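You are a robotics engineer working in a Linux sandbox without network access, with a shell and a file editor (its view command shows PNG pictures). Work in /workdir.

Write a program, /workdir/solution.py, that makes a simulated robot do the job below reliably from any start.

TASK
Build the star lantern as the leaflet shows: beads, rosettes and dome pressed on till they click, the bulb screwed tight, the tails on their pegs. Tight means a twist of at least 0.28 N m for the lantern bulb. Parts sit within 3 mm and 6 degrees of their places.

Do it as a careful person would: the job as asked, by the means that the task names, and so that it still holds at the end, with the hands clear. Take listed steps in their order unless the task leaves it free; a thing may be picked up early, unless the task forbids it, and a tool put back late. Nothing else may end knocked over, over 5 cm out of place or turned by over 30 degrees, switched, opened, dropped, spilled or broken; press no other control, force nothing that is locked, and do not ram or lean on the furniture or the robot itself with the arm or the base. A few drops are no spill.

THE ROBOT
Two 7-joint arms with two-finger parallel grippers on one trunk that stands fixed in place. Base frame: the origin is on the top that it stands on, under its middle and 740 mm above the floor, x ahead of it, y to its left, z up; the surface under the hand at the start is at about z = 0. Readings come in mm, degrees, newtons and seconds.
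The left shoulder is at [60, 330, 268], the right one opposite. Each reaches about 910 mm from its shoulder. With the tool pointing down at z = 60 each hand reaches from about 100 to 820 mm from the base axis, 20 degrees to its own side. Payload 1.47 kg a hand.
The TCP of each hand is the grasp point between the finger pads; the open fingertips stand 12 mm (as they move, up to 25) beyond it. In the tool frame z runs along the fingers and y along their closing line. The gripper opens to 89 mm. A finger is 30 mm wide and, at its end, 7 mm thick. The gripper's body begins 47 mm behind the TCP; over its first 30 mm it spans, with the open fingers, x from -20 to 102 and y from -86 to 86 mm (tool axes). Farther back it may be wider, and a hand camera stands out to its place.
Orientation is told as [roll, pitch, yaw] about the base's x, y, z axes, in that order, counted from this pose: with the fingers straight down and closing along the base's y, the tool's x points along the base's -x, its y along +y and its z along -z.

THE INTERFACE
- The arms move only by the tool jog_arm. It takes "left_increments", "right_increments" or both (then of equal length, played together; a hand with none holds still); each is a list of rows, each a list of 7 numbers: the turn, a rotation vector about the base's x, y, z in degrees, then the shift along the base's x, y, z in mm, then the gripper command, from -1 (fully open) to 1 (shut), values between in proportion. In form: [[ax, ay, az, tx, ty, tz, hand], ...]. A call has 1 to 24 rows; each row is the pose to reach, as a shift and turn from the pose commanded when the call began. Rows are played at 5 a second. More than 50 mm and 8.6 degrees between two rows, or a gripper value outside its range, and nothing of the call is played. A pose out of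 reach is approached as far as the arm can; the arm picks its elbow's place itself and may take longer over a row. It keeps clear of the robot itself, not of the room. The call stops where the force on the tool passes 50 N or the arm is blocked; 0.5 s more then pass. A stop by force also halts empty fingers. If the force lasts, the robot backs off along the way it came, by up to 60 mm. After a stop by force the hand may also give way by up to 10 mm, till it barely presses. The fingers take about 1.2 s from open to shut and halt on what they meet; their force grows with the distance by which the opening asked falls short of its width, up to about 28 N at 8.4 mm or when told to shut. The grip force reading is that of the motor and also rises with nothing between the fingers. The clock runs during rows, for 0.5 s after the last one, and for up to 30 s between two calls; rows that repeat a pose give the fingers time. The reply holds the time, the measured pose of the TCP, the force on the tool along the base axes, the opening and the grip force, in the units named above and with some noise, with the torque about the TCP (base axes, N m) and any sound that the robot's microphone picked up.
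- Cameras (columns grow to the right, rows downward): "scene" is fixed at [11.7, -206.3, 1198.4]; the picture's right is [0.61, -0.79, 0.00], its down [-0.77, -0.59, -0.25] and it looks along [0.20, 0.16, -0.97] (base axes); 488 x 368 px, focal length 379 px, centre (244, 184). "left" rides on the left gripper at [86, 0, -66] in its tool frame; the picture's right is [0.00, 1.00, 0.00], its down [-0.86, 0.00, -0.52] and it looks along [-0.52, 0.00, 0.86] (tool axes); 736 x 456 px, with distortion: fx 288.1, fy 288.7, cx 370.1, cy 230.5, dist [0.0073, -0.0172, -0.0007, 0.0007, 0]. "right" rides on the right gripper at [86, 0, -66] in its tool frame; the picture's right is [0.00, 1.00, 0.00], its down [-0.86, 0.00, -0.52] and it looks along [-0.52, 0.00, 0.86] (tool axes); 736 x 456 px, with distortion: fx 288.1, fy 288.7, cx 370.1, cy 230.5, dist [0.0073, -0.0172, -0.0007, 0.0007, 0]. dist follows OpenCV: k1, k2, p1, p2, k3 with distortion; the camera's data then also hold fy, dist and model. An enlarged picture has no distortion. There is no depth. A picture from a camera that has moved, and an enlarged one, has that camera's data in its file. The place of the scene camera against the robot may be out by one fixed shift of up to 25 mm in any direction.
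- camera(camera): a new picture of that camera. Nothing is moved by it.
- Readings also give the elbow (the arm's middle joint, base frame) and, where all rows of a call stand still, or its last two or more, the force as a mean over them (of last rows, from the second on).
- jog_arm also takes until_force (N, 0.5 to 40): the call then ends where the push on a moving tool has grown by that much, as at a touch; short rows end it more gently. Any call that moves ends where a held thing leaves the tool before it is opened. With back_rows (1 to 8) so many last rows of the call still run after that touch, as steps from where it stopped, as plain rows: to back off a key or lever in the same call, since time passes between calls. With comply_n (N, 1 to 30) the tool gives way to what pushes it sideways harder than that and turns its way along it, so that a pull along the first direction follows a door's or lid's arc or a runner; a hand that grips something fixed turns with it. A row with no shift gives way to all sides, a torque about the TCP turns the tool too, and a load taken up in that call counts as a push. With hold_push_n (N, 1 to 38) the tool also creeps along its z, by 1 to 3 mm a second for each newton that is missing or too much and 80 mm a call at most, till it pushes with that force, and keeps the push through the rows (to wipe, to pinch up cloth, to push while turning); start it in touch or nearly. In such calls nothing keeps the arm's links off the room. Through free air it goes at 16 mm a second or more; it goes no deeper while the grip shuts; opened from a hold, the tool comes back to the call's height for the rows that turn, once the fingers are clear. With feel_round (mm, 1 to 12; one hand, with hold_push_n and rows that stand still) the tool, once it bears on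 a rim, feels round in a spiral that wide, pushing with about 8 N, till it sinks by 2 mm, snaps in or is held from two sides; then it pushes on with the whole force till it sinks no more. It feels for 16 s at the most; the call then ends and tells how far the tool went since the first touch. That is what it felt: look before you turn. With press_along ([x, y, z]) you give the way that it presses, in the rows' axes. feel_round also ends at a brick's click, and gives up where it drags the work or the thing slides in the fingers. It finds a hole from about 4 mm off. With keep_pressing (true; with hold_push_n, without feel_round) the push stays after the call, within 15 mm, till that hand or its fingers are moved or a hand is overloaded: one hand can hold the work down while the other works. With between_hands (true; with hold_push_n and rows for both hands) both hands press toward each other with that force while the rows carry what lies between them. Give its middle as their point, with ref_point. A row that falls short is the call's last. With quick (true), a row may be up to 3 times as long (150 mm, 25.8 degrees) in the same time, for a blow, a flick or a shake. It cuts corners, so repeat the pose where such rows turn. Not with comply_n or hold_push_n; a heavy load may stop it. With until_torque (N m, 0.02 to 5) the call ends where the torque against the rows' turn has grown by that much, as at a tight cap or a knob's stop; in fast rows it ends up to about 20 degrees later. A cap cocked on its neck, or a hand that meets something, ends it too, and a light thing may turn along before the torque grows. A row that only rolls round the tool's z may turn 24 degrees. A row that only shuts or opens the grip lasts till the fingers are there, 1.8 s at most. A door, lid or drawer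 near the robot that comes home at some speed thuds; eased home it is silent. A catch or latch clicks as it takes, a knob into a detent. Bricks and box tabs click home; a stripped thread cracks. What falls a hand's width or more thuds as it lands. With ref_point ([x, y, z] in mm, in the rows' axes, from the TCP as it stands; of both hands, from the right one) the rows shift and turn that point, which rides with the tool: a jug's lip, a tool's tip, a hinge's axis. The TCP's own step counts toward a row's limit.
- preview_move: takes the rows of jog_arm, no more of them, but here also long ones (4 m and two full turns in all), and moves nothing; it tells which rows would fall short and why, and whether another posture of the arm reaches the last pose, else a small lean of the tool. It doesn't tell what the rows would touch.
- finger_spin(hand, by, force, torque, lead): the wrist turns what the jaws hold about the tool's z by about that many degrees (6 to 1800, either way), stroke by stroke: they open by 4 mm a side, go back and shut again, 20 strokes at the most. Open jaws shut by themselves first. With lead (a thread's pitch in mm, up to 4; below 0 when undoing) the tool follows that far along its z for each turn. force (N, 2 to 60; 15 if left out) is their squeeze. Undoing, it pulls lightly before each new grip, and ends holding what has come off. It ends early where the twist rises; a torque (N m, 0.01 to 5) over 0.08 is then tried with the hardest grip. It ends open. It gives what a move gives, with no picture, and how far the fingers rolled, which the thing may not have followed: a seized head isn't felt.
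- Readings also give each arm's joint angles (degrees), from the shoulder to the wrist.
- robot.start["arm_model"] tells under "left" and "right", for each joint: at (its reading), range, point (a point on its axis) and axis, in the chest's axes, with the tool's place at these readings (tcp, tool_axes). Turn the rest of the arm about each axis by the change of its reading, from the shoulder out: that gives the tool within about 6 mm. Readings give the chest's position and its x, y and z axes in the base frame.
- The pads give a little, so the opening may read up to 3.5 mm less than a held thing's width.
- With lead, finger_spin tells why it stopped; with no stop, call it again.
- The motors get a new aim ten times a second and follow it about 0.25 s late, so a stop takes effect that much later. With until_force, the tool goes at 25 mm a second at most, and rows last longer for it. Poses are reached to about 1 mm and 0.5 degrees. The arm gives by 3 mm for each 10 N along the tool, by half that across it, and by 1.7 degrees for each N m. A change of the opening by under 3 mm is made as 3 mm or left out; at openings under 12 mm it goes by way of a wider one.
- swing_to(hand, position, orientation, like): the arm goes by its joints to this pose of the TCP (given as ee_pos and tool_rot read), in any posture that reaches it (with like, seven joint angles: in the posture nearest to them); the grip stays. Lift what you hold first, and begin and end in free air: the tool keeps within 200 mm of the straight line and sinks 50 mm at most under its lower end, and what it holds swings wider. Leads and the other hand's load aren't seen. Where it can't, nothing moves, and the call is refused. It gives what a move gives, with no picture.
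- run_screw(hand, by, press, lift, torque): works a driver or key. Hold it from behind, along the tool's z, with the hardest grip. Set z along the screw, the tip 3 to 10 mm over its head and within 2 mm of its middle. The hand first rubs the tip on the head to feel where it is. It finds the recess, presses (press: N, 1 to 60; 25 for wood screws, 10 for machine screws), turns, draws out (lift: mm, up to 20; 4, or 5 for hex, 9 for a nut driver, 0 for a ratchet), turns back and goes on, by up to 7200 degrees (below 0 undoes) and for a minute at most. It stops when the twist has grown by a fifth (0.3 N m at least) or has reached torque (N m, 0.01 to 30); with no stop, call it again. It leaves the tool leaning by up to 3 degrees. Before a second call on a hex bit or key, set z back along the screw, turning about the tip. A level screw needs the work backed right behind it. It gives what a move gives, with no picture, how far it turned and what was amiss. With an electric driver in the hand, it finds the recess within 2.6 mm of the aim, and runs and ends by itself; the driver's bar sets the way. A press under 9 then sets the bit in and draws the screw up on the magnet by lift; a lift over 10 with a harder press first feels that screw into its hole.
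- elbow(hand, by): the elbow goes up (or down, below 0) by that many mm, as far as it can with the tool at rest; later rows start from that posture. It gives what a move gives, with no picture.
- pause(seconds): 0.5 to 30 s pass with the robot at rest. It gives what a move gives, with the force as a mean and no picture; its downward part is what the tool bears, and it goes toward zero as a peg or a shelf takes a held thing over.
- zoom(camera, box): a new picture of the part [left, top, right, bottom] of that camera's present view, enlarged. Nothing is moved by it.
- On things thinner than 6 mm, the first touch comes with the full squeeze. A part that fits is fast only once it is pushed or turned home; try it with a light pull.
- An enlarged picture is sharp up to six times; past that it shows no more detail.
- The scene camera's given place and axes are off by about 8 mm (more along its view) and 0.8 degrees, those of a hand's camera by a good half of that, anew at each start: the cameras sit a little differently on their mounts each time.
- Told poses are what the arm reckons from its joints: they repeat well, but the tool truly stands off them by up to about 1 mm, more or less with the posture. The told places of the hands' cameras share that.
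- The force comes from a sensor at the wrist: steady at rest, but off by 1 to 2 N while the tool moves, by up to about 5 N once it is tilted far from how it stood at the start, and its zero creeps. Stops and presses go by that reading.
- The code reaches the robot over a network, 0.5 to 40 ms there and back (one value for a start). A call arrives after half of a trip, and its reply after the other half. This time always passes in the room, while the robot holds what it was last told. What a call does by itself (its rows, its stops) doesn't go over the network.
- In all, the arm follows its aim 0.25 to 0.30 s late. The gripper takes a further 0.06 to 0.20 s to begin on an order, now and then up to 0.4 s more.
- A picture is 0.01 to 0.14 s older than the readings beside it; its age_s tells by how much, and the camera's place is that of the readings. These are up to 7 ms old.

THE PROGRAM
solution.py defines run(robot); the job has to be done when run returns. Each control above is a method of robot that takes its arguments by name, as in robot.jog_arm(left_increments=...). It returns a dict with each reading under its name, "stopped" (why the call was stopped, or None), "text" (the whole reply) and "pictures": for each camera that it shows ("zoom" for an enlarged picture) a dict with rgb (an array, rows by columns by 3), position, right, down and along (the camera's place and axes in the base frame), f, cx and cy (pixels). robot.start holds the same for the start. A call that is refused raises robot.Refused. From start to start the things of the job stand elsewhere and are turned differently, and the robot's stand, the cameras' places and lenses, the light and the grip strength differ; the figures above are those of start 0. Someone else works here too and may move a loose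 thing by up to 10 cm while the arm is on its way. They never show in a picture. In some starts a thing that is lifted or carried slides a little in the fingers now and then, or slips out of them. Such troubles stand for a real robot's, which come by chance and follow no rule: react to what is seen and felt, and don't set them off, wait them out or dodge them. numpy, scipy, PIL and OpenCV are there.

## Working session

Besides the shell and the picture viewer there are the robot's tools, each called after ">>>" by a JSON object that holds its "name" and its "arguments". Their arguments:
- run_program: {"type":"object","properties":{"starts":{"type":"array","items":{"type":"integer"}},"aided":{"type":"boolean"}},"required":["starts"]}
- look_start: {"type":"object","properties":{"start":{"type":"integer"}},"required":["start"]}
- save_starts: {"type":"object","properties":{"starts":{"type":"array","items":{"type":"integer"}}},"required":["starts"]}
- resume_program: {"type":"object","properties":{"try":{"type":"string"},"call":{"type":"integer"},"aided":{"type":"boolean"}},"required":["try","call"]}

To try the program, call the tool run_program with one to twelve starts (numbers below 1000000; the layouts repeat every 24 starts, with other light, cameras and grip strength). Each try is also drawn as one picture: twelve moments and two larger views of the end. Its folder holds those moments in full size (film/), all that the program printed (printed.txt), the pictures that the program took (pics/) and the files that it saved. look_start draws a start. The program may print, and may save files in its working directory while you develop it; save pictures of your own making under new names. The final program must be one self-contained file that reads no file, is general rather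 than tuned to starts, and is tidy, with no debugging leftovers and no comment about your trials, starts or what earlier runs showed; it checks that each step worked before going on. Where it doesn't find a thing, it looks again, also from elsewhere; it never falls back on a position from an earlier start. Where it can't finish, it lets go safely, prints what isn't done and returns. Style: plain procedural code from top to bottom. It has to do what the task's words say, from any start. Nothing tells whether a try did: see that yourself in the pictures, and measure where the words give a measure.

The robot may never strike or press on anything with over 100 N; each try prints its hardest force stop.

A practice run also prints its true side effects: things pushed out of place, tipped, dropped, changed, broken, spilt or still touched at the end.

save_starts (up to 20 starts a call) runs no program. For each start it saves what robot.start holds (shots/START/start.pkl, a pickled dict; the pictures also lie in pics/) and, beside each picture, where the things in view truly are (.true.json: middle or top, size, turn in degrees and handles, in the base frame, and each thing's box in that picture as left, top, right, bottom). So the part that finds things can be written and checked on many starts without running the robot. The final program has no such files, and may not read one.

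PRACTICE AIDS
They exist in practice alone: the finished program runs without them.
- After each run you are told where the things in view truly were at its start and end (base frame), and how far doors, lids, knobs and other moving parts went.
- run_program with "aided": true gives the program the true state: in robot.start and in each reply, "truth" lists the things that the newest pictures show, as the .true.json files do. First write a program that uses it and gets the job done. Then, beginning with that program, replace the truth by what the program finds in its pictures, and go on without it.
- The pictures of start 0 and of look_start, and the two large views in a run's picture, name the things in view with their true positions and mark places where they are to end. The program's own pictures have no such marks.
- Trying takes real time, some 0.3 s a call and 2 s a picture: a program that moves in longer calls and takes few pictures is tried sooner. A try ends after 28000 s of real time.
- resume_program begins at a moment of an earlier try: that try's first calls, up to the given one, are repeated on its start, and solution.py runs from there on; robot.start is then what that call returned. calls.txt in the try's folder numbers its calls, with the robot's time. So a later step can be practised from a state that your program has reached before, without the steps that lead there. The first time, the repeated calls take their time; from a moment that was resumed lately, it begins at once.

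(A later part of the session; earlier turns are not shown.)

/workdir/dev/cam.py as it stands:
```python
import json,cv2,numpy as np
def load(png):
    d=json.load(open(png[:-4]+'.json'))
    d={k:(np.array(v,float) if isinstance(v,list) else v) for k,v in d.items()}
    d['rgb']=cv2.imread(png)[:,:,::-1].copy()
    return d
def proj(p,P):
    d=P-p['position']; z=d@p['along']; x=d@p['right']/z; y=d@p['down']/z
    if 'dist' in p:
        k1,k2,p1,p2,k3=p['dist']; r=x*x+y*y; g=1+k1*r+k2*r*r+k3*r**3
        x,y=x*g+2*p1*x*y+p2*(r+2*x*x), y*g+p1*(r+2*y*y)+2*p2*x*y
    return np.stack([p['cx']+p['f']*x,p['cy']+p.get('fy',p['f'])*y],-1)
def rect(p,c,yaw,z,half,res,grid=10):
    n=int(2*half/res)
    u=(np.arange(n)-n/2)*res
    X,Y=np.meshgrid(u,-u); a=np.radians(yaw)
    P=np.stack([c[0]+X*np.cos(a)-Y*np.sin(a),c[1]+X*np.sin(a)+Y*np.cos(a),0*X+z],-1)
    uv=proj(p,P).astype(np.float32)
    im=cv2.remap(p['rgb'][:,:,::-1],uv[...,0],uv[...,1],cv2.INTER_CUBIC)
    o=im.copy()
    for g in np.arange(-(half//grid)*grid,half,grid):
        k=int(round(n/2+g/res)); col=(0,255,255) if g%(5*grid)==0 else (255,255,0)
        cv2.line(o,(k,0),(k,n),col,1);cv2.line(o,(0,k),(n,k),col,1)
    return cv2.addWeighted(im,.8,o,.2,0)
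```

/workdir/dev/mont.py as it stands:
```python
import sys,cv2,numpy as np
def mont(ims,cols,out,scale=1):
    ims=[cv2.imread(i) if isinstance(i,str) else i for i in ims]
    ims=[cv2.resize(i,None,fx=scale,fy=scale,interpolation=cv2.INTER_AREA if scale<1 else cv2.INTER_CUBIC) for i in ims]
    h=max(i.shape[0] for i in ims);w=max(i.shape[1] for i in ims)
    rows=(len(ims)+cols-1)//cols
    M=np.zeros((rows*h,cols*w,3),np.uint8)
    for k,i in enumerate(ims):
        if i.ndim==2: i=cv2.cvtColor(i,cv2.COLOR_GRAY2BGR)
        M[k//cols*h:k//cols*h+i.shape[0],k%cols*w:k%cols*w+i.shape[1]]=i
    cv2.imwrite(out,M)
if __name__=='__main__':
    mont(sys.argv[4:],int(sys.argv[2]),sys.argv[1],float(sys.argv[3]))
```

View /workdir/pics/a.png

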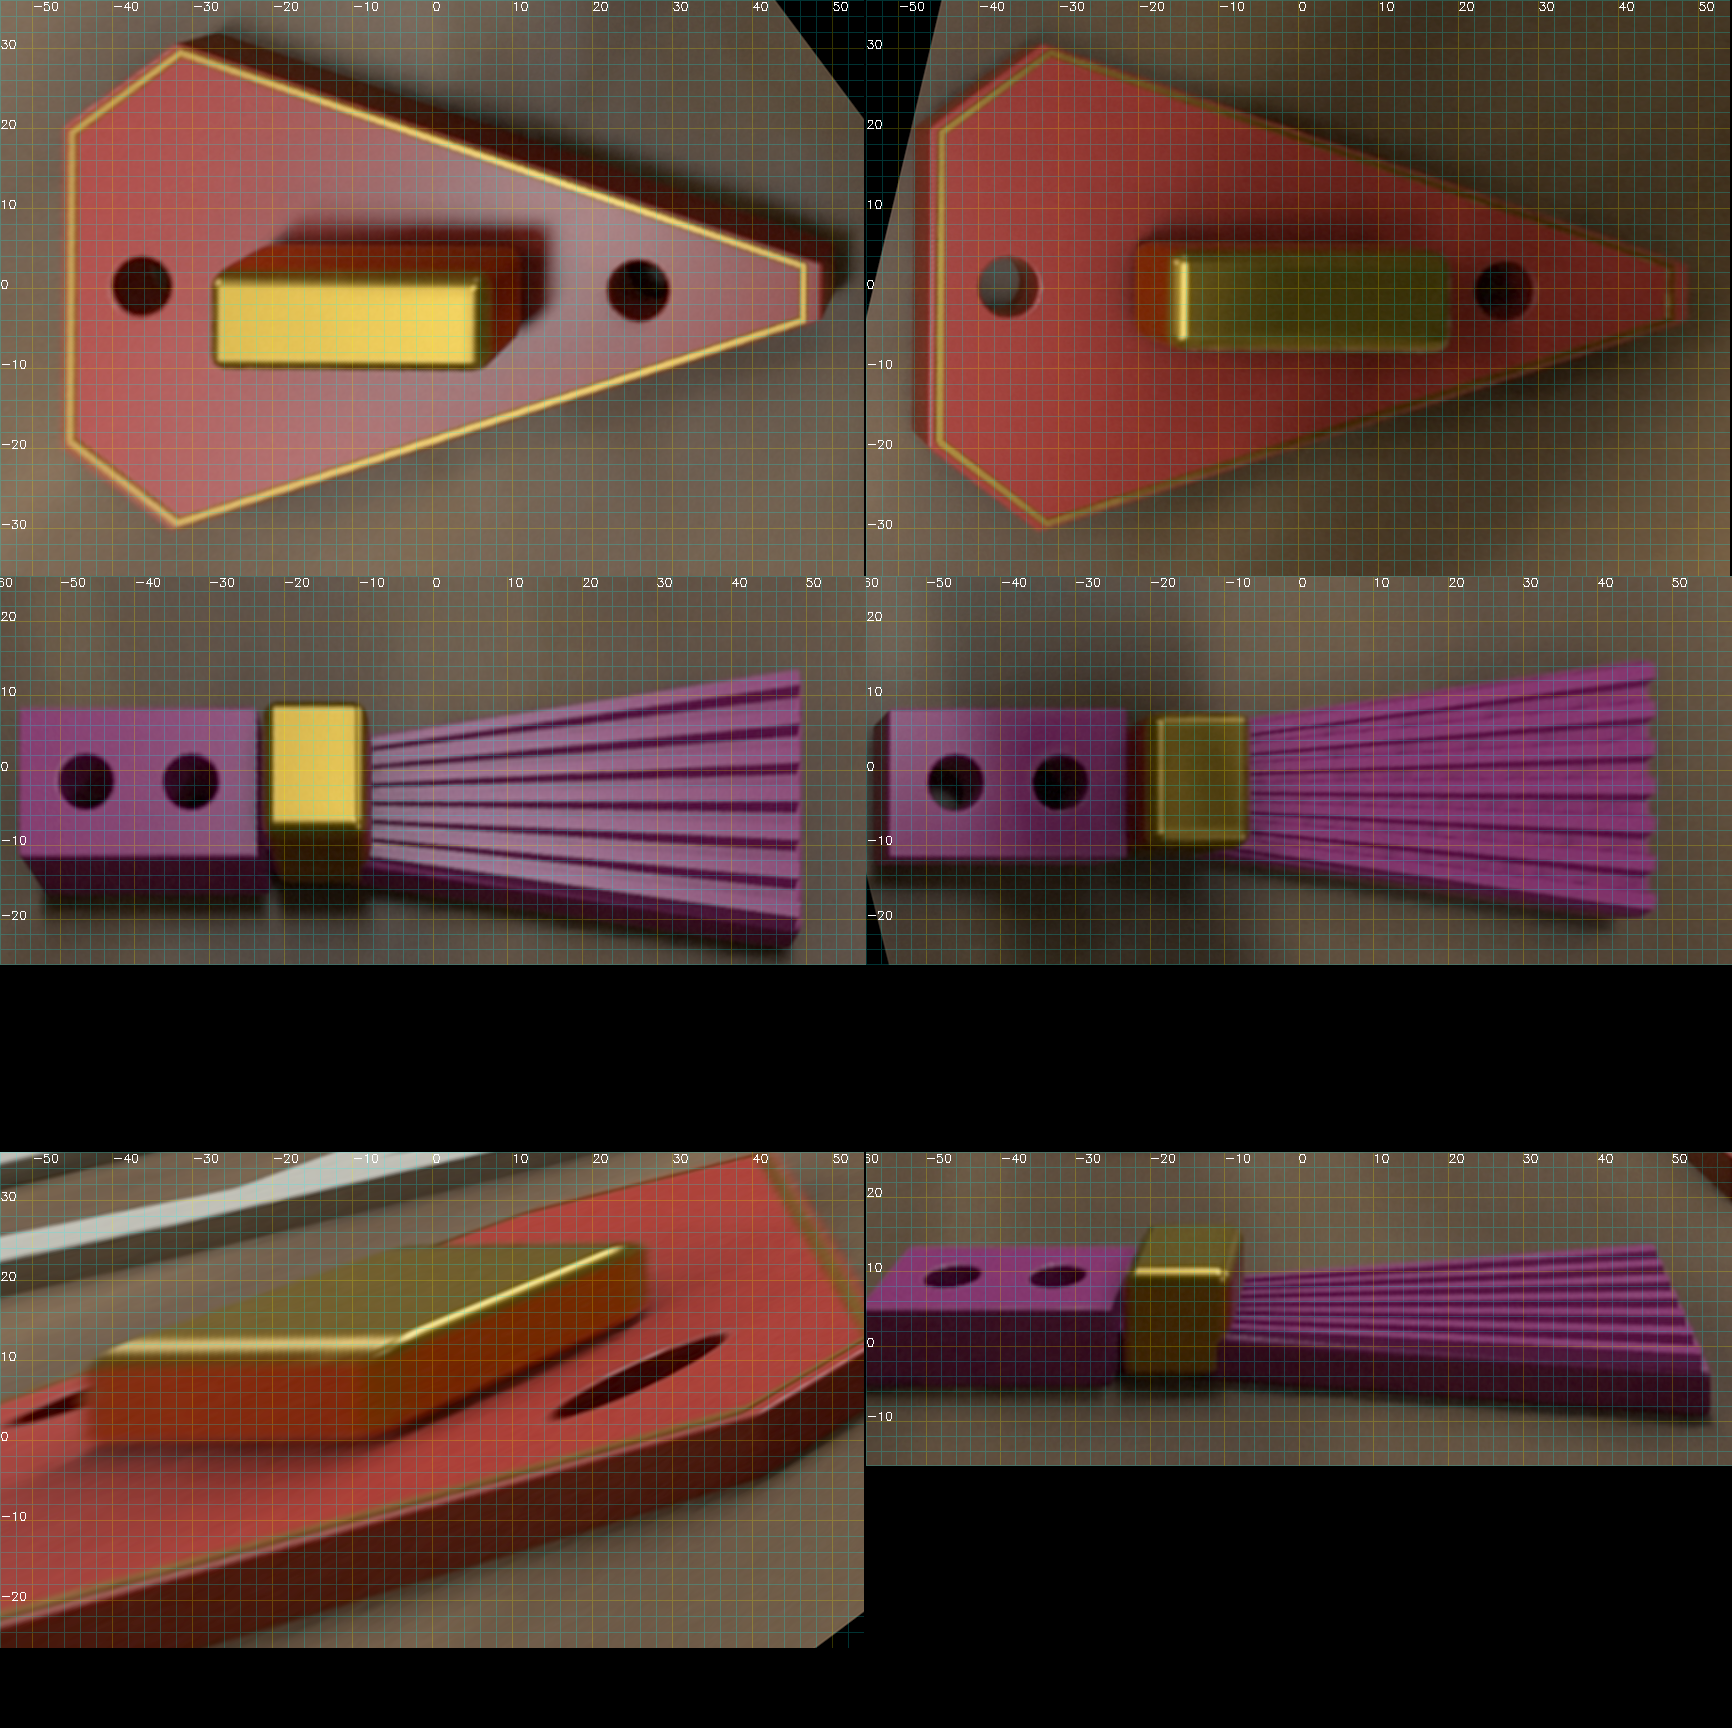

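View /workdir/pics/b.png

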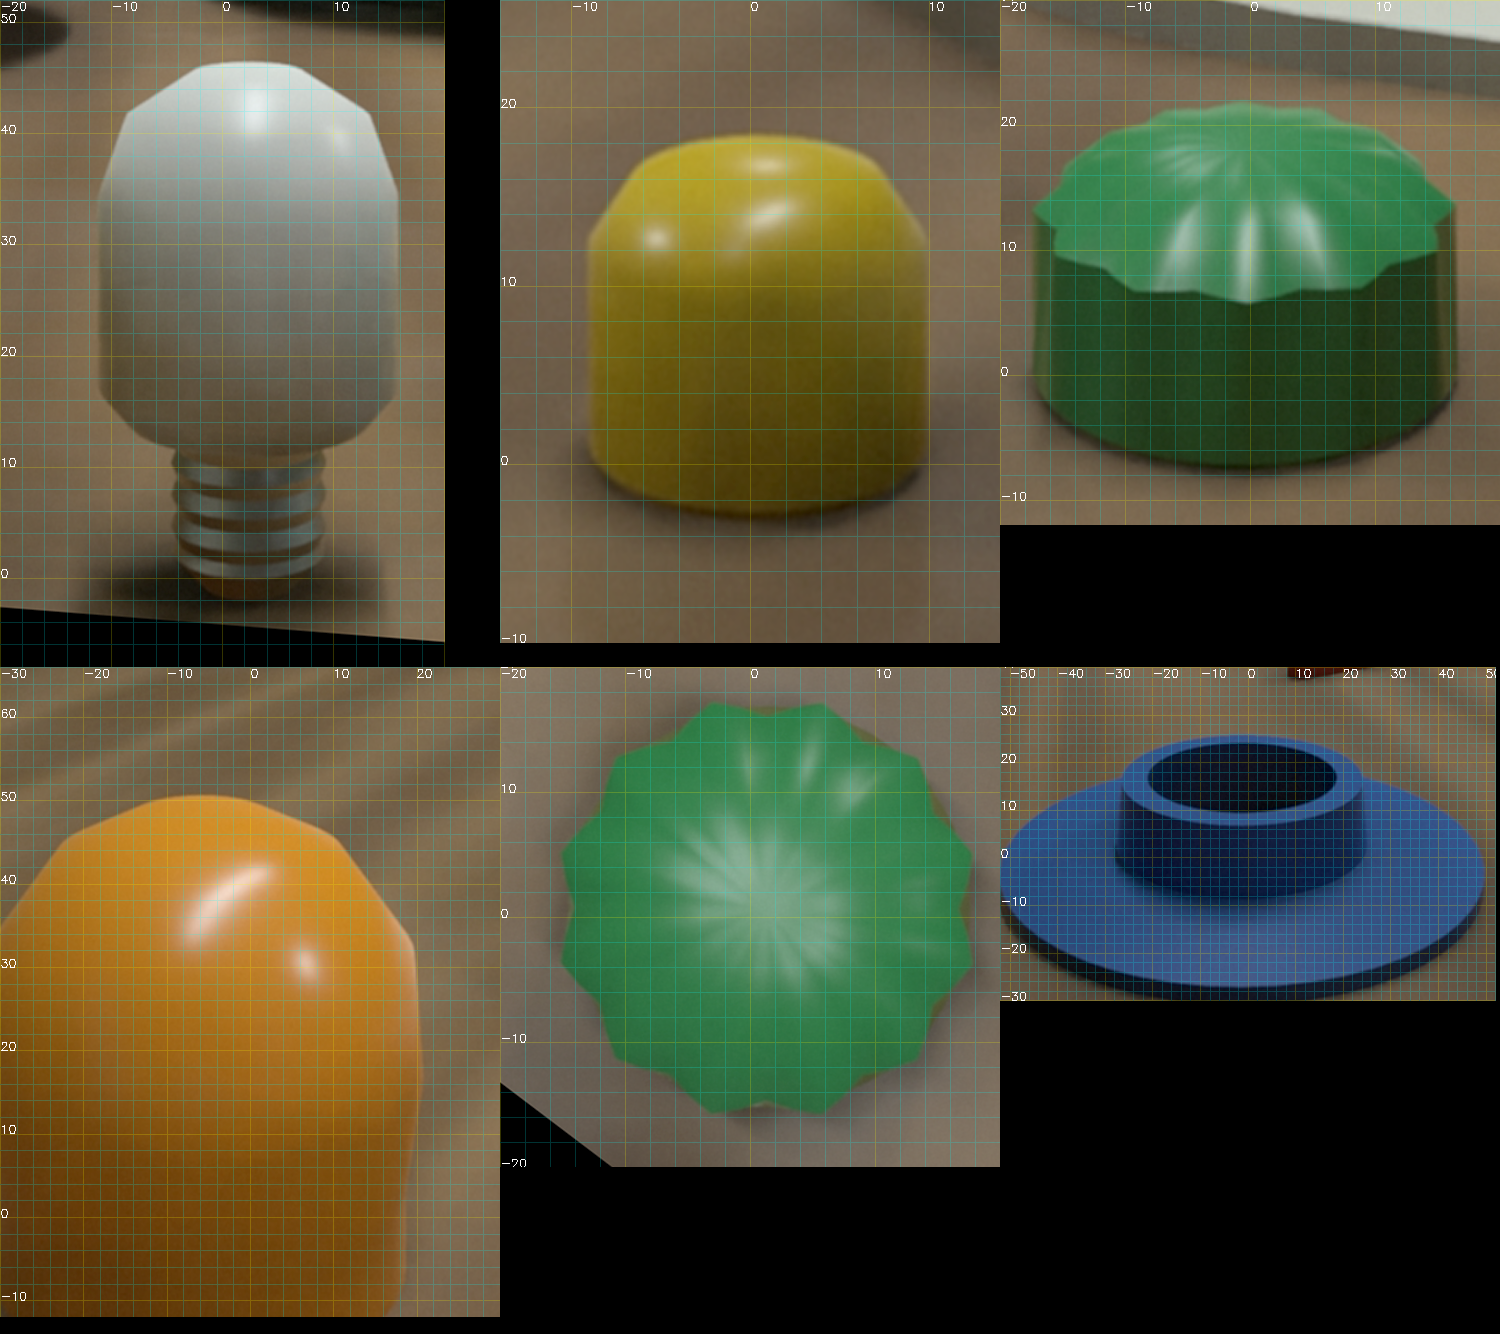

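```bash
cd /workdir; cat > src/10_head.py <<'E'
"""Builds the star lantern: points, beads, collar, rosettes, bulb, dome and tails, in the leaflet's order.

Lengths are in mm and angles in degrees; a pose is a 4 x 4 matrix in the base frame. All that the
program has found out so far is kept in one dict, `job`.
"""
import itertools

import cv2
import numpy as np
from numpy.linalg import inv, norm
from scipy.ndimage import gaussian_filter1d
from scipy.optimize import least_squares
from scipy.spatial.transform import Rotation


# ---------------------------------------------------------------- poses

def pose(x=0.0, y=0.0, z=0.0, yaw=0.0, pitch=0.0, roll=0.0):
    T = np.eye(4)
    T[:3, :3] = Rotation.from_euler("xyz", [roll, pitch, yaw], degrees=True).as_matrix()
    T[:3, 3] = x, y, z
    return T


def from_vector(v):
    """The pose of a shift v[:3] and a rotation vector v[3:6]."""
    T = np.eye(4)
    T[:3, :3] = cv2.Rodrigues(np.radians(np.array(v[3:6], float)))[0]
    T[:3, 3] = v[:3]
    return T


def to_vector(T):
    return np.r_[T[:3, 3], Rotation.from_matrix(T[:3, :3]).as_rotvec(degrees=True)]


def apply(T, points):
    return np.asarray(points, float) @ T[:3, :3].T + T[:3, 3]


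def raised(T, by):
    T = T.copy()
    T[2, 3] += by
    return T


def heading(v):
    return np.degrees(np.arctan2(v[1], v[0]))


def tilt(T):
    return np.degrees(np.arccos(np.clip(T[2, 2], -1, 1)))


def wrap(angle):
    return (angle + 180) % 360 - 180


def circle(angles):
    a = np.radians(angles)
    return np.stack([np.cos(a), np.sin(a), 0 * a], -1)


E
cat > src/20_kit.py <<'E'
# ---------------------------------------------------------------- the kit

def lathe(*profile):
    """Corners of a round body, from (radius, height) pairs."""
    return np.vstack([r * circle(np.arange(0, 360, 7.5)) + [0, 0, z] for r, z in profile])


def slab(low, high, *half):
    """Corners of a flat body, from (x, half width) pairs."""
    return np.array([[x, s * y, z] for x, y in half for s in (1, -1) for z in (low, high)], float)


# Each thing is a union of convex bodies, with its origin on its underside where it is gripped.
BODIES = {
    "point": [slab(0, 8, (-42, 20), (-28, 30.5), (53, 3.5)), slab(8, 18.7, (-18, 5.7), (17, 5.7))],
    "bead": [lathe((9.5, 0), (9.5, 12.5), (7, 16), (0, 17.3))],
    "collar": [lathe((49, 0), (49, 4)), lathe((25, 4), (25, 18))],
    "rosette": [lathe((17, 0), (16.3, 13), (11.5, 16.5), (0, 18))],
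    "bulb": [lathe((10, 13.5), (13.3, 17.5), (13.4, 34), (11, 41), (4, 45.5)), lathe((5, 0), (6.7, 3), (6.7, 13))],
    "dome": [lathe((22.5, 10), (24, 22), (23, 38), (16, 48), (7, 52)), lathe((22.5, 0), (22.5, 10))],
    "tail": [slab(0, 10, (-16, 10), (16, 10)), slab(0, 13.7, (16, 8.7), (30, 8.7)), slab(0, 6.5, (30, 8.5), (90, 18))],
    "spool": [lathe((21, 0), (21, 20))],
}
HOLES = {"point": [(-32, 8, 3.7), (30, 8, 3.7)], "tail": [(-7, 10, 3.7), (7, 10, 3.7)],
         "collar": [(0, 18, 19.7)], "spool": [(0, 20, 8)]}        # x, z, radius
# The least and most hue (-90 to 270) and the least saturation of each colour.
COLOURS = {"point": (-14, 15, 0.2), "bead": (38, 64, 0.55), "collar": (200, 250, 0.17), "rosette": (95, 165, 0.2),
           "dome": (17, 37, 0.76), "tail": (-70, -16, 0.17), "gold": (5, 64, 0.66), "wood": (12, 40, 0.1)}


def frame_edges():
    """Points on the edges of the frame's flat top and their outward normals; its tabs point along -y."""
    points, normals = [], []

    def arc(centre, radius, angles, side):
        points.append(centre + np.reshape(radius, (-1, 1)) * circle(angles))
        normals.append(side * circle(angles))

    def line(a, b, normal, count):
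        points.append(np.linspace(a, b, count))
        normals.append(np.tile(normal, (count, 1)))

    def rim(radius, angles, side):
        arc(0, radius * np.cos(np.radians(4.5)) / np.cos(np.radians(angles % 9 - 4.5)), angles, side)

    angles = np.arange(0, 360, 1.5)
    rim(136.87, angles[abs(abs(angles - 270) - 36) > 9], 1)
    for k in range(10):
        a = 90 + 36 * k
        out = circle(a)
        rim(127.13, a + np.arange(6, 31, 1.5), -1)
        arc(0, 49.55, a + np.arange(13, 24, 2.5), 1)
        for s in (1, -1):
            side = circle(a + 90 * s)
            for r0, r1, half, count in [(54, 84, 4.68, 10), (110, 123, 4.68, 6)] if k % 2 else [(54, 123, 7.68, 20)]:
                line(r0 * out + half * side, r1 * out + half * side, side, count)
            if k % 2:
                arc(97 * out, 10.83, a + s * np.arange(45, 136, 18), 1)
    for s in (1, -1):
        line([s * 90.7, -108, 0], [s * 90.7, -139, 0], [s, 0, 0], 10)
        line([s * 69.2, -123, 0], [s * 69.2, -139, 0], [-s, 0, 0], 6)
        line([s * 72, -142.7, 0], [s * 88, -142.7, 0], [0, -1, 0], 6)
    return np.vstack(points) + [0, 0, 6], np.vstack(normals)


FRAME_POINTS, FRAME_NORMALS = frame_edges()


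E
cat > src/30_pics.py <<'E'
# ---------------------------------------------------------------- pictures

DOWN = np.diag([-1.0, 1.0, -1.0, 1.0])      # the tool with its fingers straight down
MOUNT = pose(86.5, 0, -66, pitch=-31.15) @ pose(yaw=90)      # a hand's camera in its tool frame, as built


def finger_length(width):
    """How far the fingertips stand beyond the TCP at this opening."""
    return np.interp(width, [0, 11, 22, 35.5, 53.6, 71.6, 89], [24.2, 25, 25, 24.1, 22, 18.3, 12.1])


def prepared(pic, hand, width):
    """A picture with its told pose, its colours and the place of the fingers in it."""
    pic = dict(pic, hand=hand, told=np.eye(4))
    pic["told"][:3, :3] = Rotation.from_matrix(np.array([pic["right"], pic["down"], pic["along"]]).T).as_matrix()
    pic["told"][:3, 3] = pic["position"]
    rgb = pic["rgb"].astype(np.float32) / 255
    pic["light"] = rgb ** 2.2
    hue, pic["sat"], pic["val"] = cv2.split(cv2.cvtColor(cv2.GaussianBlur(rgb, (0, 0), 0.8), cv2.COLOR_RGB2HSV))
    pic["hue"] = (hue + 90) % 360 - 90
    tip, half = finger_length(width), width / 2
    fingers = [[[x, s * (half + y), tip - z] for x in (-15, 15) for y, z in section] for s in (1, -1)
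               for section in ([(0, 0), (7, 0), (13, 40), (0, 60)], [(0, 38), (22, 38), (60, 80), (0, 80)])]
    pic["fingers"] = [apply(inv(MOUNT), finger) for finger in fingers]
    return pic


def camera_pose(job, pic):
    return pic["told"] @ job["fix"][pic["hand"]]


def pixels(pic, points):
    """Where points, given in the camera's frame, show in the picture."""
    depth = np.maximum(points[..., 2], 1)
    x, y = points[..., 0] / depth, points[..., 1] / depth
    if "dist" in pic:
        k1, k2, p1, p2, k3 = pic["dist"]
        r = np.minimum(x * x + y * y, 3)
        gain, near = 1 + k1 * r + k2 * r ** 2 + k3 * r ** 3, r < 3
        x, y = (x * gain + near * (2 * p1 * x * y + p2 * (r + 2 * x * x)),
                y * gain + near * (2 * p2 * x * y + p1 * (r + 2 * y * y)))
    return np.stack([pic["cx"] - 0.5 + pic["f"] * x, pic["cy"] - 0.5 + pic.get("fy", pic["f"]) * y], -1)


def point_at(job, pic, uv, height):
    """The point at this height that shows at pixel uv."""
    ray = np.array([0.0, 0.0, 1.0])
    for _ in range(6):
        ray[:2] += (uv - pixels(pic, 100 * ray)) / pic["f"]
    eye = camera_pose(job, pic)
    ray = eye[:3, :3] @ ray
    return eye[:3, 3] + ray * (height - eye[2, 3]) / min(ray[2], -0.01)


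def sample(image, uv, outside=0.0):
    """The image's values at the pixels uv (rows by columns by 2, or a plain list)."""
    grid = np.clip(uv, -50, 5000).astype(np.float32)
    if grid.ndim == 2:
        return sample(image, grid[None], outside)[0]
    return cv2.remap(np.asarray(image, np.float32), grid, None, cv2.INTER_LINEAR, borderValue=outside)


def grown(mask, by):
    return cv2.dilate(mask.astype(np.uint8), cv2.getStructuringElement(cv2.MORPH_ELLIPSE, (2 * by + 1,) * 2)) > 0


def shadow(pic, bodies, M):
    """The pixels covered by convex bodies at the pose M in the camera's frame."""
    mask = np.zeros(pic["hue"].shape, np.uint8)
    for body in bodies:
        corners = apply(M, body)
        corners = corners[corners[:, 2] > 10]
        if len(corners) > 2:
            hull = cv2.convexHull(np.round(np.clip(pixels(pic, corners), -4000, 4000) * 4).astype(np.int32))
            cv2.fillConvexPoly(mask, hull, 1, shift=2)
    return mask > 0


def finger_mask(job, pic):
    return grown(shadow(pic, pic["fingers"], inv(job["fix"][pic["hand"]])), int(pic["f"] / 110))


def colour_mask(pic, kind):
    """The pixels that have this kind's colour."""
    if kind in ("bulb", "frame"):
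        blue = cv2.GaussianBlur(pic["light"][..., 2], (0, 0), 0.8)
        size = int(pic["f"] / 5) | 1
        ground = cv2.morphologyEx(blue, cv2.MORPH_OPEN, np.ones((size, size), np.uint8))
        return (pic["sat"] < 0.26) & (pic["val"] > 0.22) & ((blue > 1.9 * ground) | (pic["sat"] < 0.1))
    if kind == "spool":
        around = cv2.medianBlur(np.uint8(255 * pic["val"]), int(pic["f"] / 8) | 1) / 255
        return pic["val"] < 0.7 * around
    low, high, saturation = COLOURS[kind]
    mask = (pic["hue"] > low) & (pic["hue"] < high) & (pic["sat"] > saturation) & (pic["sat"] * pic["val"] > 0.04)
    if kind in ("point", "tail"):
        count, labels = cv2.connectedComponents(np.uint8(~grown(~grown(mask | colour_mask(pic, "gold"), 2), 2)))
        share = np.bincount(labels[mask], minlength=count) / np.bincount(labels.ravel(), minlength=count).clip(1)
        return (share > 0.4)[labels] & (labels > 0)
    return mask


E
cat > src/40_fit.py <<'E'
# ---------------------------------------------------------------- fitting shapes to pictures

def outline(pic, kind, M):
    """Points of a thing that lie on its outline in the picture, and the outline's outward normals there."""
    hulls = []
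    for body in BODIES[kind]:
        uv = pixels(pic, apply(M, body))
        order = cv2.convexHull(uv.astype(np.float32), returnPoints=False)[:, 0]
        order = np.r_[order, order[0]]
        sides = np.diff(uv[order], axis=0)
        lengths = norm(sides, axis=1) + 1e-9
        hulls.append((body[order], uv[order[:-1]], sides[:, ::-1] * [1, -1] / lengths[:, None], lengths))
    step = sum(hull[3].sum() for hull in hulls) / 180
    points, normals = [], []
    for corners, _, outward, lengths in hulls:
        ends = np.r_[0, np.cumsum(lengths)]
        along = np.arange(step / 2, ends[-1], step)
        own = np.stack([np.interp(along, ends, corners[:, k]) for k in range(3)], -1)
        uv, free = pixels(pic, apply(M, own)), np.ones(len(own), bool)
        for other, starts, others_outward, _ in hulls:
            if other is not corners:
                free &= ((uv[:, None] - starts) * others_outward).sum(2).max(1) > 2
        points.append(own[free])
        normals.append(outward[np.searchsorted(ends, along) - 1][free])
    return np.vstack(points), np.vstack(normals)


def flat_normals(pic, M, points, normals):
    """The normals in the picture of edges that lie level in a thing."""
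    uv = pixels(pic, apply(M, points))
    across = (pixels(pic, apply(M, points + 0.1 * np.cross(normals, [0, 0, 1]))) - uv)[:, ::-1] * [1, -1]
    return across / (norm(across, axis=1)[:, None] + 1e-9)


def find_edges(image, seen, uv, normals, reach):
    """Along each normal, the offset to the best edge within reach: a drop in a grey image, any change in colours.

    Returns the offsets, where an edge was found, and where one could have been seen.
    """
    steps = np.arange(-reach - 3, reach + 3.01, 1 / 3)
    grid = uv[:, None] + normals[:, None] * steps[:, None]
    along = normals[:, None, ::-1] * [1, -1]
    profile = sum(sample(image, grid + k * along) for k in (-1.2, 0, 1.2)) / 3
    slope = 3 * gaussian_filter1d(profile, 2.2, axis=1, order=1)
    slope, level = (norm(slope, axis=2), norm(profile, axis=2)) if image.ndim == 3 else (-slope, profile)
    before, here, after = slope[:, 8:-10], slope[:, 9:-9], slope[:, 10:-8]
    in_sight = sample(seen, grid[:, 9:-9]) > 0.99
    peaks = in_sight & (here > before) & (here >= after) & (here > 0.04 * level[:, 9:-9] + 0.001)
    best = (peaks * here * (1 - 0.6 * abs(steps[9:-9]) / reach)).argmax(1)
    a, b, c, found = (values[np.arange(len(uv)), best] for values in (before, here, after, peaks))
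    return steps[9:-9][best] + (a - c) / np.where(found, a - 2 * b + c, 1) / 6, found, sample(seen, uv) > 0.99


def pull(pic, start, v, spread, points, normals, offsets, tolerance):
    """Changes v so that the points, at the pose start @ from_vector(v), move by their offsets along their normals.

    `spread` tells how far each entry of v is expected to be from zero.
    """
    def across(w):
        return (pixels(pic, apply(start @ from_vector(w), points)) * normals).sum(1)

    goal = across(v) + offsets
    noise = 0.03 * np.sqrt(len(points)) * pic["f"] / norm(start[:3, 3])
    slopes = np.stack([(across(v + 0.01 * e) - across(v)) / 0.01 for e in np.eye(6)], 1)
    stiffness = np.diag(1 / np.square(spread))
    for width in (3 * tolerance, 2 * tolerance, tolerance, tolerance):
        miss = goal - across(v)
        weighted = slopes.T / (1 + (miss / width) ** 2) ** 2 / noise ** 2
        v = v + np.linalg.solve(weighted @ slopes + stiffness, weighted @ miss - stiffness @ v)
    return v


def in_sight(job, pic, things=()):
    """The pixels hidden neither by the fingers nor by these things, and not at the picture's border."""
    seen = ~finger_mask(job, pic)
    to_camera = inv(camera_pose(job, pic))
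    for thing in things:
        seen &= ~grown(shadow(pic, BODIES[thing["kind"]], to_camera @ thing["pose"]), 4)
    seen[:5] = seen[-5:] = seen[:, :5] = seen[:, -5:] = False
    return seen.astype(np.float32)


def fit_part(job, pic, kind, guess, spread, reach=6.0):
    """The pose of a thing that lies within `reach` mm of the guess, and the share of its outline that matches."""
    eye, seen = camera_pose(job, pic), in_sight(job, pic)
    middle = pose(z=np.vstack(BODIES[kind])[:, 2].max() / 2)
    start, v = inv(eye) @ guess @ middle, np.zeros(6)
    scale = pic["f"] / norm(start[:3, 3])
    rough = pic["light"] ** 0.45 if kind in ("bulb", "spool") else colour_mask(pic, kind).astype(np.float32)
    stages = [(rough, max(3.0, scale * reach * share)) for share in (1, 1, 0.6, 0.3, 0.15)] + [(pic["light"], 2.5)] * 3
    for image, span in stages:
        M = start @ from_vector(v) @ inv(middle)
        points, normals = outline(pic, kind, M)
        if image is not rough and apply(inv(M), [0, 0, 0])[2] > 40:
            for x, z, radius in HOLES.get(kind, []):
                ring = circle(np.arange(0, 360, 15))
                points = np.vstack([points, radius * ring + [x, 0, z]])
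                normals = np.vstack([normals, flat_normals(pic, M, points[-len(ring):], ring)])
        offsets, found, visible = find_edges(image, seen, pixels(pic, apply(M, points)), normals, span)
        if found.sum() < 15:
            return guess, 0.0
        v = pull(pic, start, v, spread, apply(inv(middle), points[found]), normals[found], offsets[found], span / 2)
    match = (found & visible & (abs(offsets) < max(1.2, 0.3 * scale))).sum() / max(visible.sum(), 40)
    return guess @ middle @ from_vector(v) @ inv(middle), match


def fit_frame(job, pic, guess, spread, reach=4.0, things=()):
    """The frame's pose as this picture shows it, and the share of its visible edges that match."""
    seen, image = in_sight(job, pic, things), pic["light"] @ np.float32([0.1, 0.3, 0.6])
    start, v = inv(camera_pose(job, pic)) @ guess, np.zeros(6)
    scale = pic["f"] / norm(start[:3, 3])
    for share in (1, 1, 0.5, 0.25, 0, 0):
        M, span = start @ from_vector(v), max(2.0, scale * reach * share)
        normals = flat_normals(pic, M, FRAME_POINTS, FRAME_NORMALS)
        offsets, found, visible = find_edges(image, seen, pixels(pic, apply(M, FRAME_POINTS)), normals, span)
        if found.sum() < 50:
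            return guess, 0.0
        v = pull(pic, start, v, spread, FRAME_POINTS[found], normals[found], offsets[found], span / 2.5)
    return guess @ from_vector(v), (found & visible & (abs(offsets) < 0.7)).sum() / max(visible.sum(), 120)


E
cat > dev/lib.py <<'E'
import glob,pickle,sys,json
sys.path.insert(0,'/workdir/dev')
exec(compile(''.join(open(f).read() for f in sorted(glob.glob('/workdir/src/*.py'))),'SRC','exec'))
from mont import mont
from cam import load
np.set_printoptions(precision=2,suppress=True,linewidth=170)
def draw(job,pic,kind,T,im=None,col=(0,255,0)):
    if im is None: im=(255*(pic['rgb'][:,:,::-1]/255)**.8).astype(np.uint8).copy()
    M=inv(camera_pose(job,pic))@T
    P=FRAME_POINTS if kind=='frame' else np.vstack([outline(pic,kind,M)[0]]+[r*circle(np.arange(0,360,20))+[x,0,z] for x,z,r in HOLES.get(kind,[])])
    for u,v in np.clip(pixels(pic,apply(M,P)),-100,2000): cv2.circle(im,(int(round(u)),int(round(v))),1,col,-1)
    return im
E
cat > dev/t2.py <<'E'
from lib import *
D=pickle.load(open('/workdir/dev/D2.pkl','rb'))
G={'point':pose(346,34,0,43)@pose(-4.3),'tail':pose(424,336,0,166)@pose(-39.4,-1.5),'collar':pose(422,202),'bead':pose(246,-375),'rosette':pose(300,-387),'bulb':pose(356,-398),'dome':pose(512,-525)}
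PAR={'point':([-42,20,-28,30.5,53,3.5,8,-18,17,3.7],lambda p:([slab(0,p[6],p[0:2],p[2:4],p[4:6]),slab(8,18.7,(p[7],5.7),(p[8],5.7))],[(-32,p[6],p[9]),(30,p[6],p[9])])),
'tail':([10,-16,16,10,13.7,8.7,30,8.5,90,18,6.5,3.7],lambda p:([slab(0,p[0],(p[1],p[3]),(p[2],p[3])),slab(0,p[4],(p[2],p[5]),(p[6],p[5])),slab(0,p[10],(p[6],p[7]),(p[8],p[9]))],[(-7,p[0],p[11]),(7,p[0],p[11])])),
'collar':([49,4,25,18,19.7],lambda p:([lathe((p[0],0),(p[0],p[1])),lathe((p[2],4),(p[2],p[3]))],[(0,p[3],p[4])])),
'bead':([9.5,9.5,12.5,7,16,17.3],lambda p:([lathe((p[0],0),p[1:3],p[3:5],(0,p[5]))],[])),
'rosette':([17,16.3,13,11.5,16.5],lambda p:([lathe((p[0],0),p[1:3],p[3:5],(0,18))],[])),
'bulb':([10,13.5,13.3,17.5,13.4,34,11,41,4,45.5,5,6.7],lambda p:([lathe(*np.reshape(p[:10],(-1,2))),lathe((p[10],0),(p[11],3),(p[11],13))],[])),
'dome':([22.5,10,24,22,23,38,16,48,7,52,22.5],lambda p:([lathe(*np.reshape(p[:10],(-1,2))),lathe((p[10],0),p[0:2])],[]))}
ims=[]
for kind in sys.argv[1:]:
    V=[]
    for i,d in enumerate(D):
        if kind in d['zoom']:
            pic=prepared(d['zoom'][kind],d['hand'],89); V.append((i,pic,{'fix':{d['hand']:inv(pic['told'])@d['C']}}))
    if kind=='dome':
        i,pic,job=V[-1]; m=colour_mask(pic,kind); G[kind]=pose(*point_at(job,pic,np.argwhere(m).mean(0)[::-1],25)[:2]); print(G[kind][:3,3])
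    p0,make=PAR[kind]; p=np.array(p0,float); T=G[kind]
    for it in range(4):
        BODIES[kind],HOLES[kind]=make(p); obs=[]
        for i,pic,job in V:
            Ti,q=fit_part(job,pic,kind,T,[5,5,1,.2,.2,5 if kind in('point','tail') else .01])
            if it==3:
                Tf,_=fit_part(job,pic,kind,T,[5,5,5,3,3,5 if kind in('point','tail') else .01])
                print(i,round(q,2),to_vector(inv(T)@Ti),to_vector(inv(T)@Tf)); ims.append(draw(job,pic,kind,Ti))
            if q<.3: continue
            M=inv(camera_pose(job,pic))@Ti; P,n=outline(pic,kind,M); uv=pixels(pic,apply(M,P))
            o,f,_=find_edges(pic['light'],in_sight(job,pic),uv,n,5 if it<2 else 3); Q=(uv+n*o[:,None])[f]; HQ=[]
            for x,z,r in HOLES[kind]:
                c=circle(np.arange(0,360,15)); P=r*c+[x,0,z]; n=flat_normals(pic,M,P,c); uv=pixels(pic,apply(M,P)); o,f,_=find_edges(pic['light'],in_sight(job,pic),uv,n,3); HQ.append(((uv+n*o[:,None])[f],n[f],c[f]))
            obs.append((pic,inv(camera_pose(job,pic)),Q,HQ,D[i]['exact']))
        def res(x):
            B,H=make(x[:len(p)]); y=x[len(p):]; out=[(x[:len(p)]-p0)*.5]
            for j,(pic,Ci,Q,HQ,ex) in enumerate(obs):
                w=y[3+3*j:6+3*j]; M=Ci@T@pose(y[0]+w[0],y[1]+w[1],w[2],y[2]); dist=[]
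                for b in B:
                    h=cv2.convexHull(pixels(pic,apply(M,b)).astype(np.float32),returnPoints=False)[:,0]; h=pixels(pic,apply(M,b))[h]; s=np.roll(h,-1,0)-h; n=s[:,::-1]*[1,-1]/(norm(s,axis=1)[:,None]+1e-9)
                    dist.append(((Q[:,None]-h)*n).sum(2).max(1))
                out+=[np.min(dist,0),np.repeat(w*(1.5 if ex else .3),10),y[2:3]*.01]
                for (hx,z,r),(q,n,c) in zip(H,HQ): out.append(((pixels(pic,apply(M,r*c+[hx,0,z]))-q)*n).sum(1))
            return np.concatenate(out)
        s=least_squares(res,np.r_[p,np.zeros(3+3*len(obs))],loss='cauchy',f_scale=.8,max_nfev=15); p=s.x[:len(p)]; y=s.x[len(p):]; T=T@pose(y[0],y[1],0,y[2])
    print(kind,p,T[:2,3],np.median(abs(s.fun)))
mont(ims,5,'/workdir/pics/a.png',.5)
E
cd dev; python3 t2.py point tail collar bead rosette bulb dome
```

```text
1 0.9 [-0.01 -0.11  0.37 -0.19  0.06 -0.11] [-0.22 -0.15  0.52 -0.39  0.09 -0.11]
3 0.9 [ 0.11  0.14  0.2   0.04 -0.04  0.01] [ 0.2   0.19  0.14  0.07 -0.06 -0.  ]
8 0.76 [-1.51 -0.31 -2.35  0.   -0.06  0.07] [-1.57 -0.53 -3.15  1.11  1.12 -0.43]
9 0.83 [-0.3  -0.34 -0.54  0.03 -0.26  0.19] [ 0.66  0.07 -0.12  0.58 -0.52  0.28]
10 0.99 [-0.09  0.09  0.71 -0.02  0.    0.09] [-0.11  0.07  0.75 -0.35  0.05  0.07]
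point [-41.61  20.03 -27.74  30.37  52.53   3.56   7.94 -17.33  15.24   3.78] [342.73  30.7 ] 0.29870951210799745
13 0.96 [-0.03 -0.62  0.22 -0.22 -0.01 -0.19] [ 0.03 -1.04 -0.04 -0.86 -0.11 -0.09]
14 0.95 [-0.3   0.27  0.24 -0.02 -0.   -0.07] [-0.31  0.24  0.25 -0.3  -0.02 -0.08]
15 0.86 [ 0.28  0.21  0.73 -0.15 -0.01  0.18] [ 0.22  0.61  0.63  1.27 -0.29  0.23]
16 0.58 [ 0.57  0.03  0.22 -0.01 -0.12  0.46] [ 2.73  0.09 -0.36 -0.58  1.09  0.55]
17 0.94 [ 0.02  0.04  0.5   0.03 -0.   -0.  ] [ 0.05  0.13  0.54  0.67 -0.2   0.05]
tail [  9.26 -15.98  15.77   9.97  12.89   7.91  30.32   8.76  89.9   17.81   5.49   3.79] [462.52 328.13] 0.25822435174716973
11 0.84 [-0.02 -0.09  0.17 -0.03 -0.04  0.  ] [-0.11 -0.58  0.38  1.1  -0.28 -0.  ]
12 0.78 [-0.08  0.38 -0.17  0.02  0.12  0.  ] [-0.2   0.13 -0.24  0.07  0.02 -0.  ]
13 0.91 [ 0.07 -0.01  0.03 -0.06 -0.05 -0.  ] [ 0.06 -0.02  0.06 -0.1  -0.09 -0.  ]
14 0.84 [ 0.08 -0.1   0.02  0.03 -0.05 -0.  ] [ 0.08 -0.08  0.04  0.03 -0.06 -0.  ]
collar [49.03  3.15 25.01 18.18 19.76] [423.59 202.63] 0.129188947679588
19 0.96 [-0.09 -0.04 -0.04  0.    0.   -0.  ] [-2.33 -2.42 -2.69  3.92 -3.63  0.  ]
20 0.98 [ 0.22  0.3   0.1  -0.01  0.    0.  ] [-0.84 -4.41 -2.59  4.66 -1.15 -0.  ]
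23 0.98 [-0.03  0.1   0.07  0.   -0.   -0.  ] [-0.03  0.12  0.05  0.07 -0.09 -0.  ]
24 0.97 [ 1.02 -0.41 -0.08  0.02  0.   -0.  ] [-0.49  2.75 -1.17 -4.28 -2.82  0.  ]
25 0.99 [ 0.03 -0.11  0.12 -0.   -0.    0.  ] [ 0.07 -0.13  0.12 -0.18 -0.25  0.  ]
26 0.63 [-1.26 -1.13  0.58  0.01 -0.   -0.  ] [-2.3  -2.97 -0.96  3.99 -2.23 -0.  ]
bead [ 9.49  9.57 12.13  7.14 15.7  17.3 ] [ 244.93 -373.81] 0.14675002802193937
19 0.66 [-0.55 -0.93  0.16  0.    0.06 -0.  ] [-0.82 -1.29 -0.17 -0.07  0.77 -0.  ]
20 0.78 [ 0.15 -0.33  0.91 -0.04  0.03  0.  ] [ 0.12 -0.29  0.96 -0.16  0.22  0.  ]
23 0.68 [ 0.05  0.43  0.41 -0.   -0.01 -0.  ] [ 0.07  0.37  0.38 -0.58 -0.19 -0.  ]
24 0.89 [ 1.08 -0.62  1.66  0.03 -0.03  0.  ] [ 1.33 -1.27  1.98 -0.02 -0.31  0.  ]
25 0.62 [-0.24 -0.04  0.58  0.01 -0.   -0.  ] [-0.55 -0.04 -0.09 -0.62 -0.1  -0.  ]
26 0.95 [-0.6   0.36  1.18 -0.01  0.02 -0.  ] [-1.35 -4.32 -0.41 -1.37  0.37  0.  ]
27 0.53 [ 0.24  0.17 -0.49  0.    0.    0.  ] [ 0.2   0.23 -2.03  0.02 -0.18  0.  ]
rosette [17.04 16.64 11.93 13.17 14.9 ] [ 298.55 -386.62] 0.4835679186696204
22 0.89 [ 0.41 -0.69 -0.15  0.   -0.05 -0.  ] [ 1.92 -4.18  0.27 -7.11 -3.1  -0.  ]
23 1.0 [-0.02  0.13  0.19  0.    0.02  0.  ] [-0.04  0.13  0.2   0.02  0.05  0.  ]
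24 0.94 [ 0.54  0.25  0.43  0.   -0.08  0.  ] [0.35 2.21 0.59 4.05 0.29 0.  ]
25 1.0 [-0.09 -0.06  0.24 -0.01 -0.01 -0.  ] [-0.08 -0.08  0.24 -0.05 -0.03 -0.  ]
26 0.95 [-0.99 -1.05 -0.67  0.    0.02 -0.  ] [-0.99 -1.04 -0.67  0.03  0.04 -0.  ]
bulb [11.02 15.04 13.52 18.06 13.51 35.16 11.05 42.06  5.03 46.07  3.95  6.75] [ 354.66 -397.59] 0.15417665292679036
[ 528.99 -528.75    0.  ]
22 0.98 [ 0.   -0.01 -0.06 -0.05 -0.03  0.  ] [ 0.25 -0.39 -0.11 -0.24 -0.15  0.  ]
28 0.96 [ 0.08  0.21  0.3   0.01 -0.05 -0.  ] [ 0.11  0.2   0.31  0.02 -0.11 -0.  ]
29 1.0 [-0.31 -0.7  -0.18  0.01  0.   -0.  ] [-0.37 -0.6  -0.2   0.34  0.18 -0.  ]
30 1.0 [ 0.57  0.08  0.3   0.01 -0.01  0.  ] [ 0.57  0.09  0.36  0.06 -0.09  0.  ]
dome [23.71 10.2  25.56 21.89 24.57 36.12 16.55 47.09  8.02 51.29 23.55] [ 530.48 -528.08] 0.0967095015084179
```

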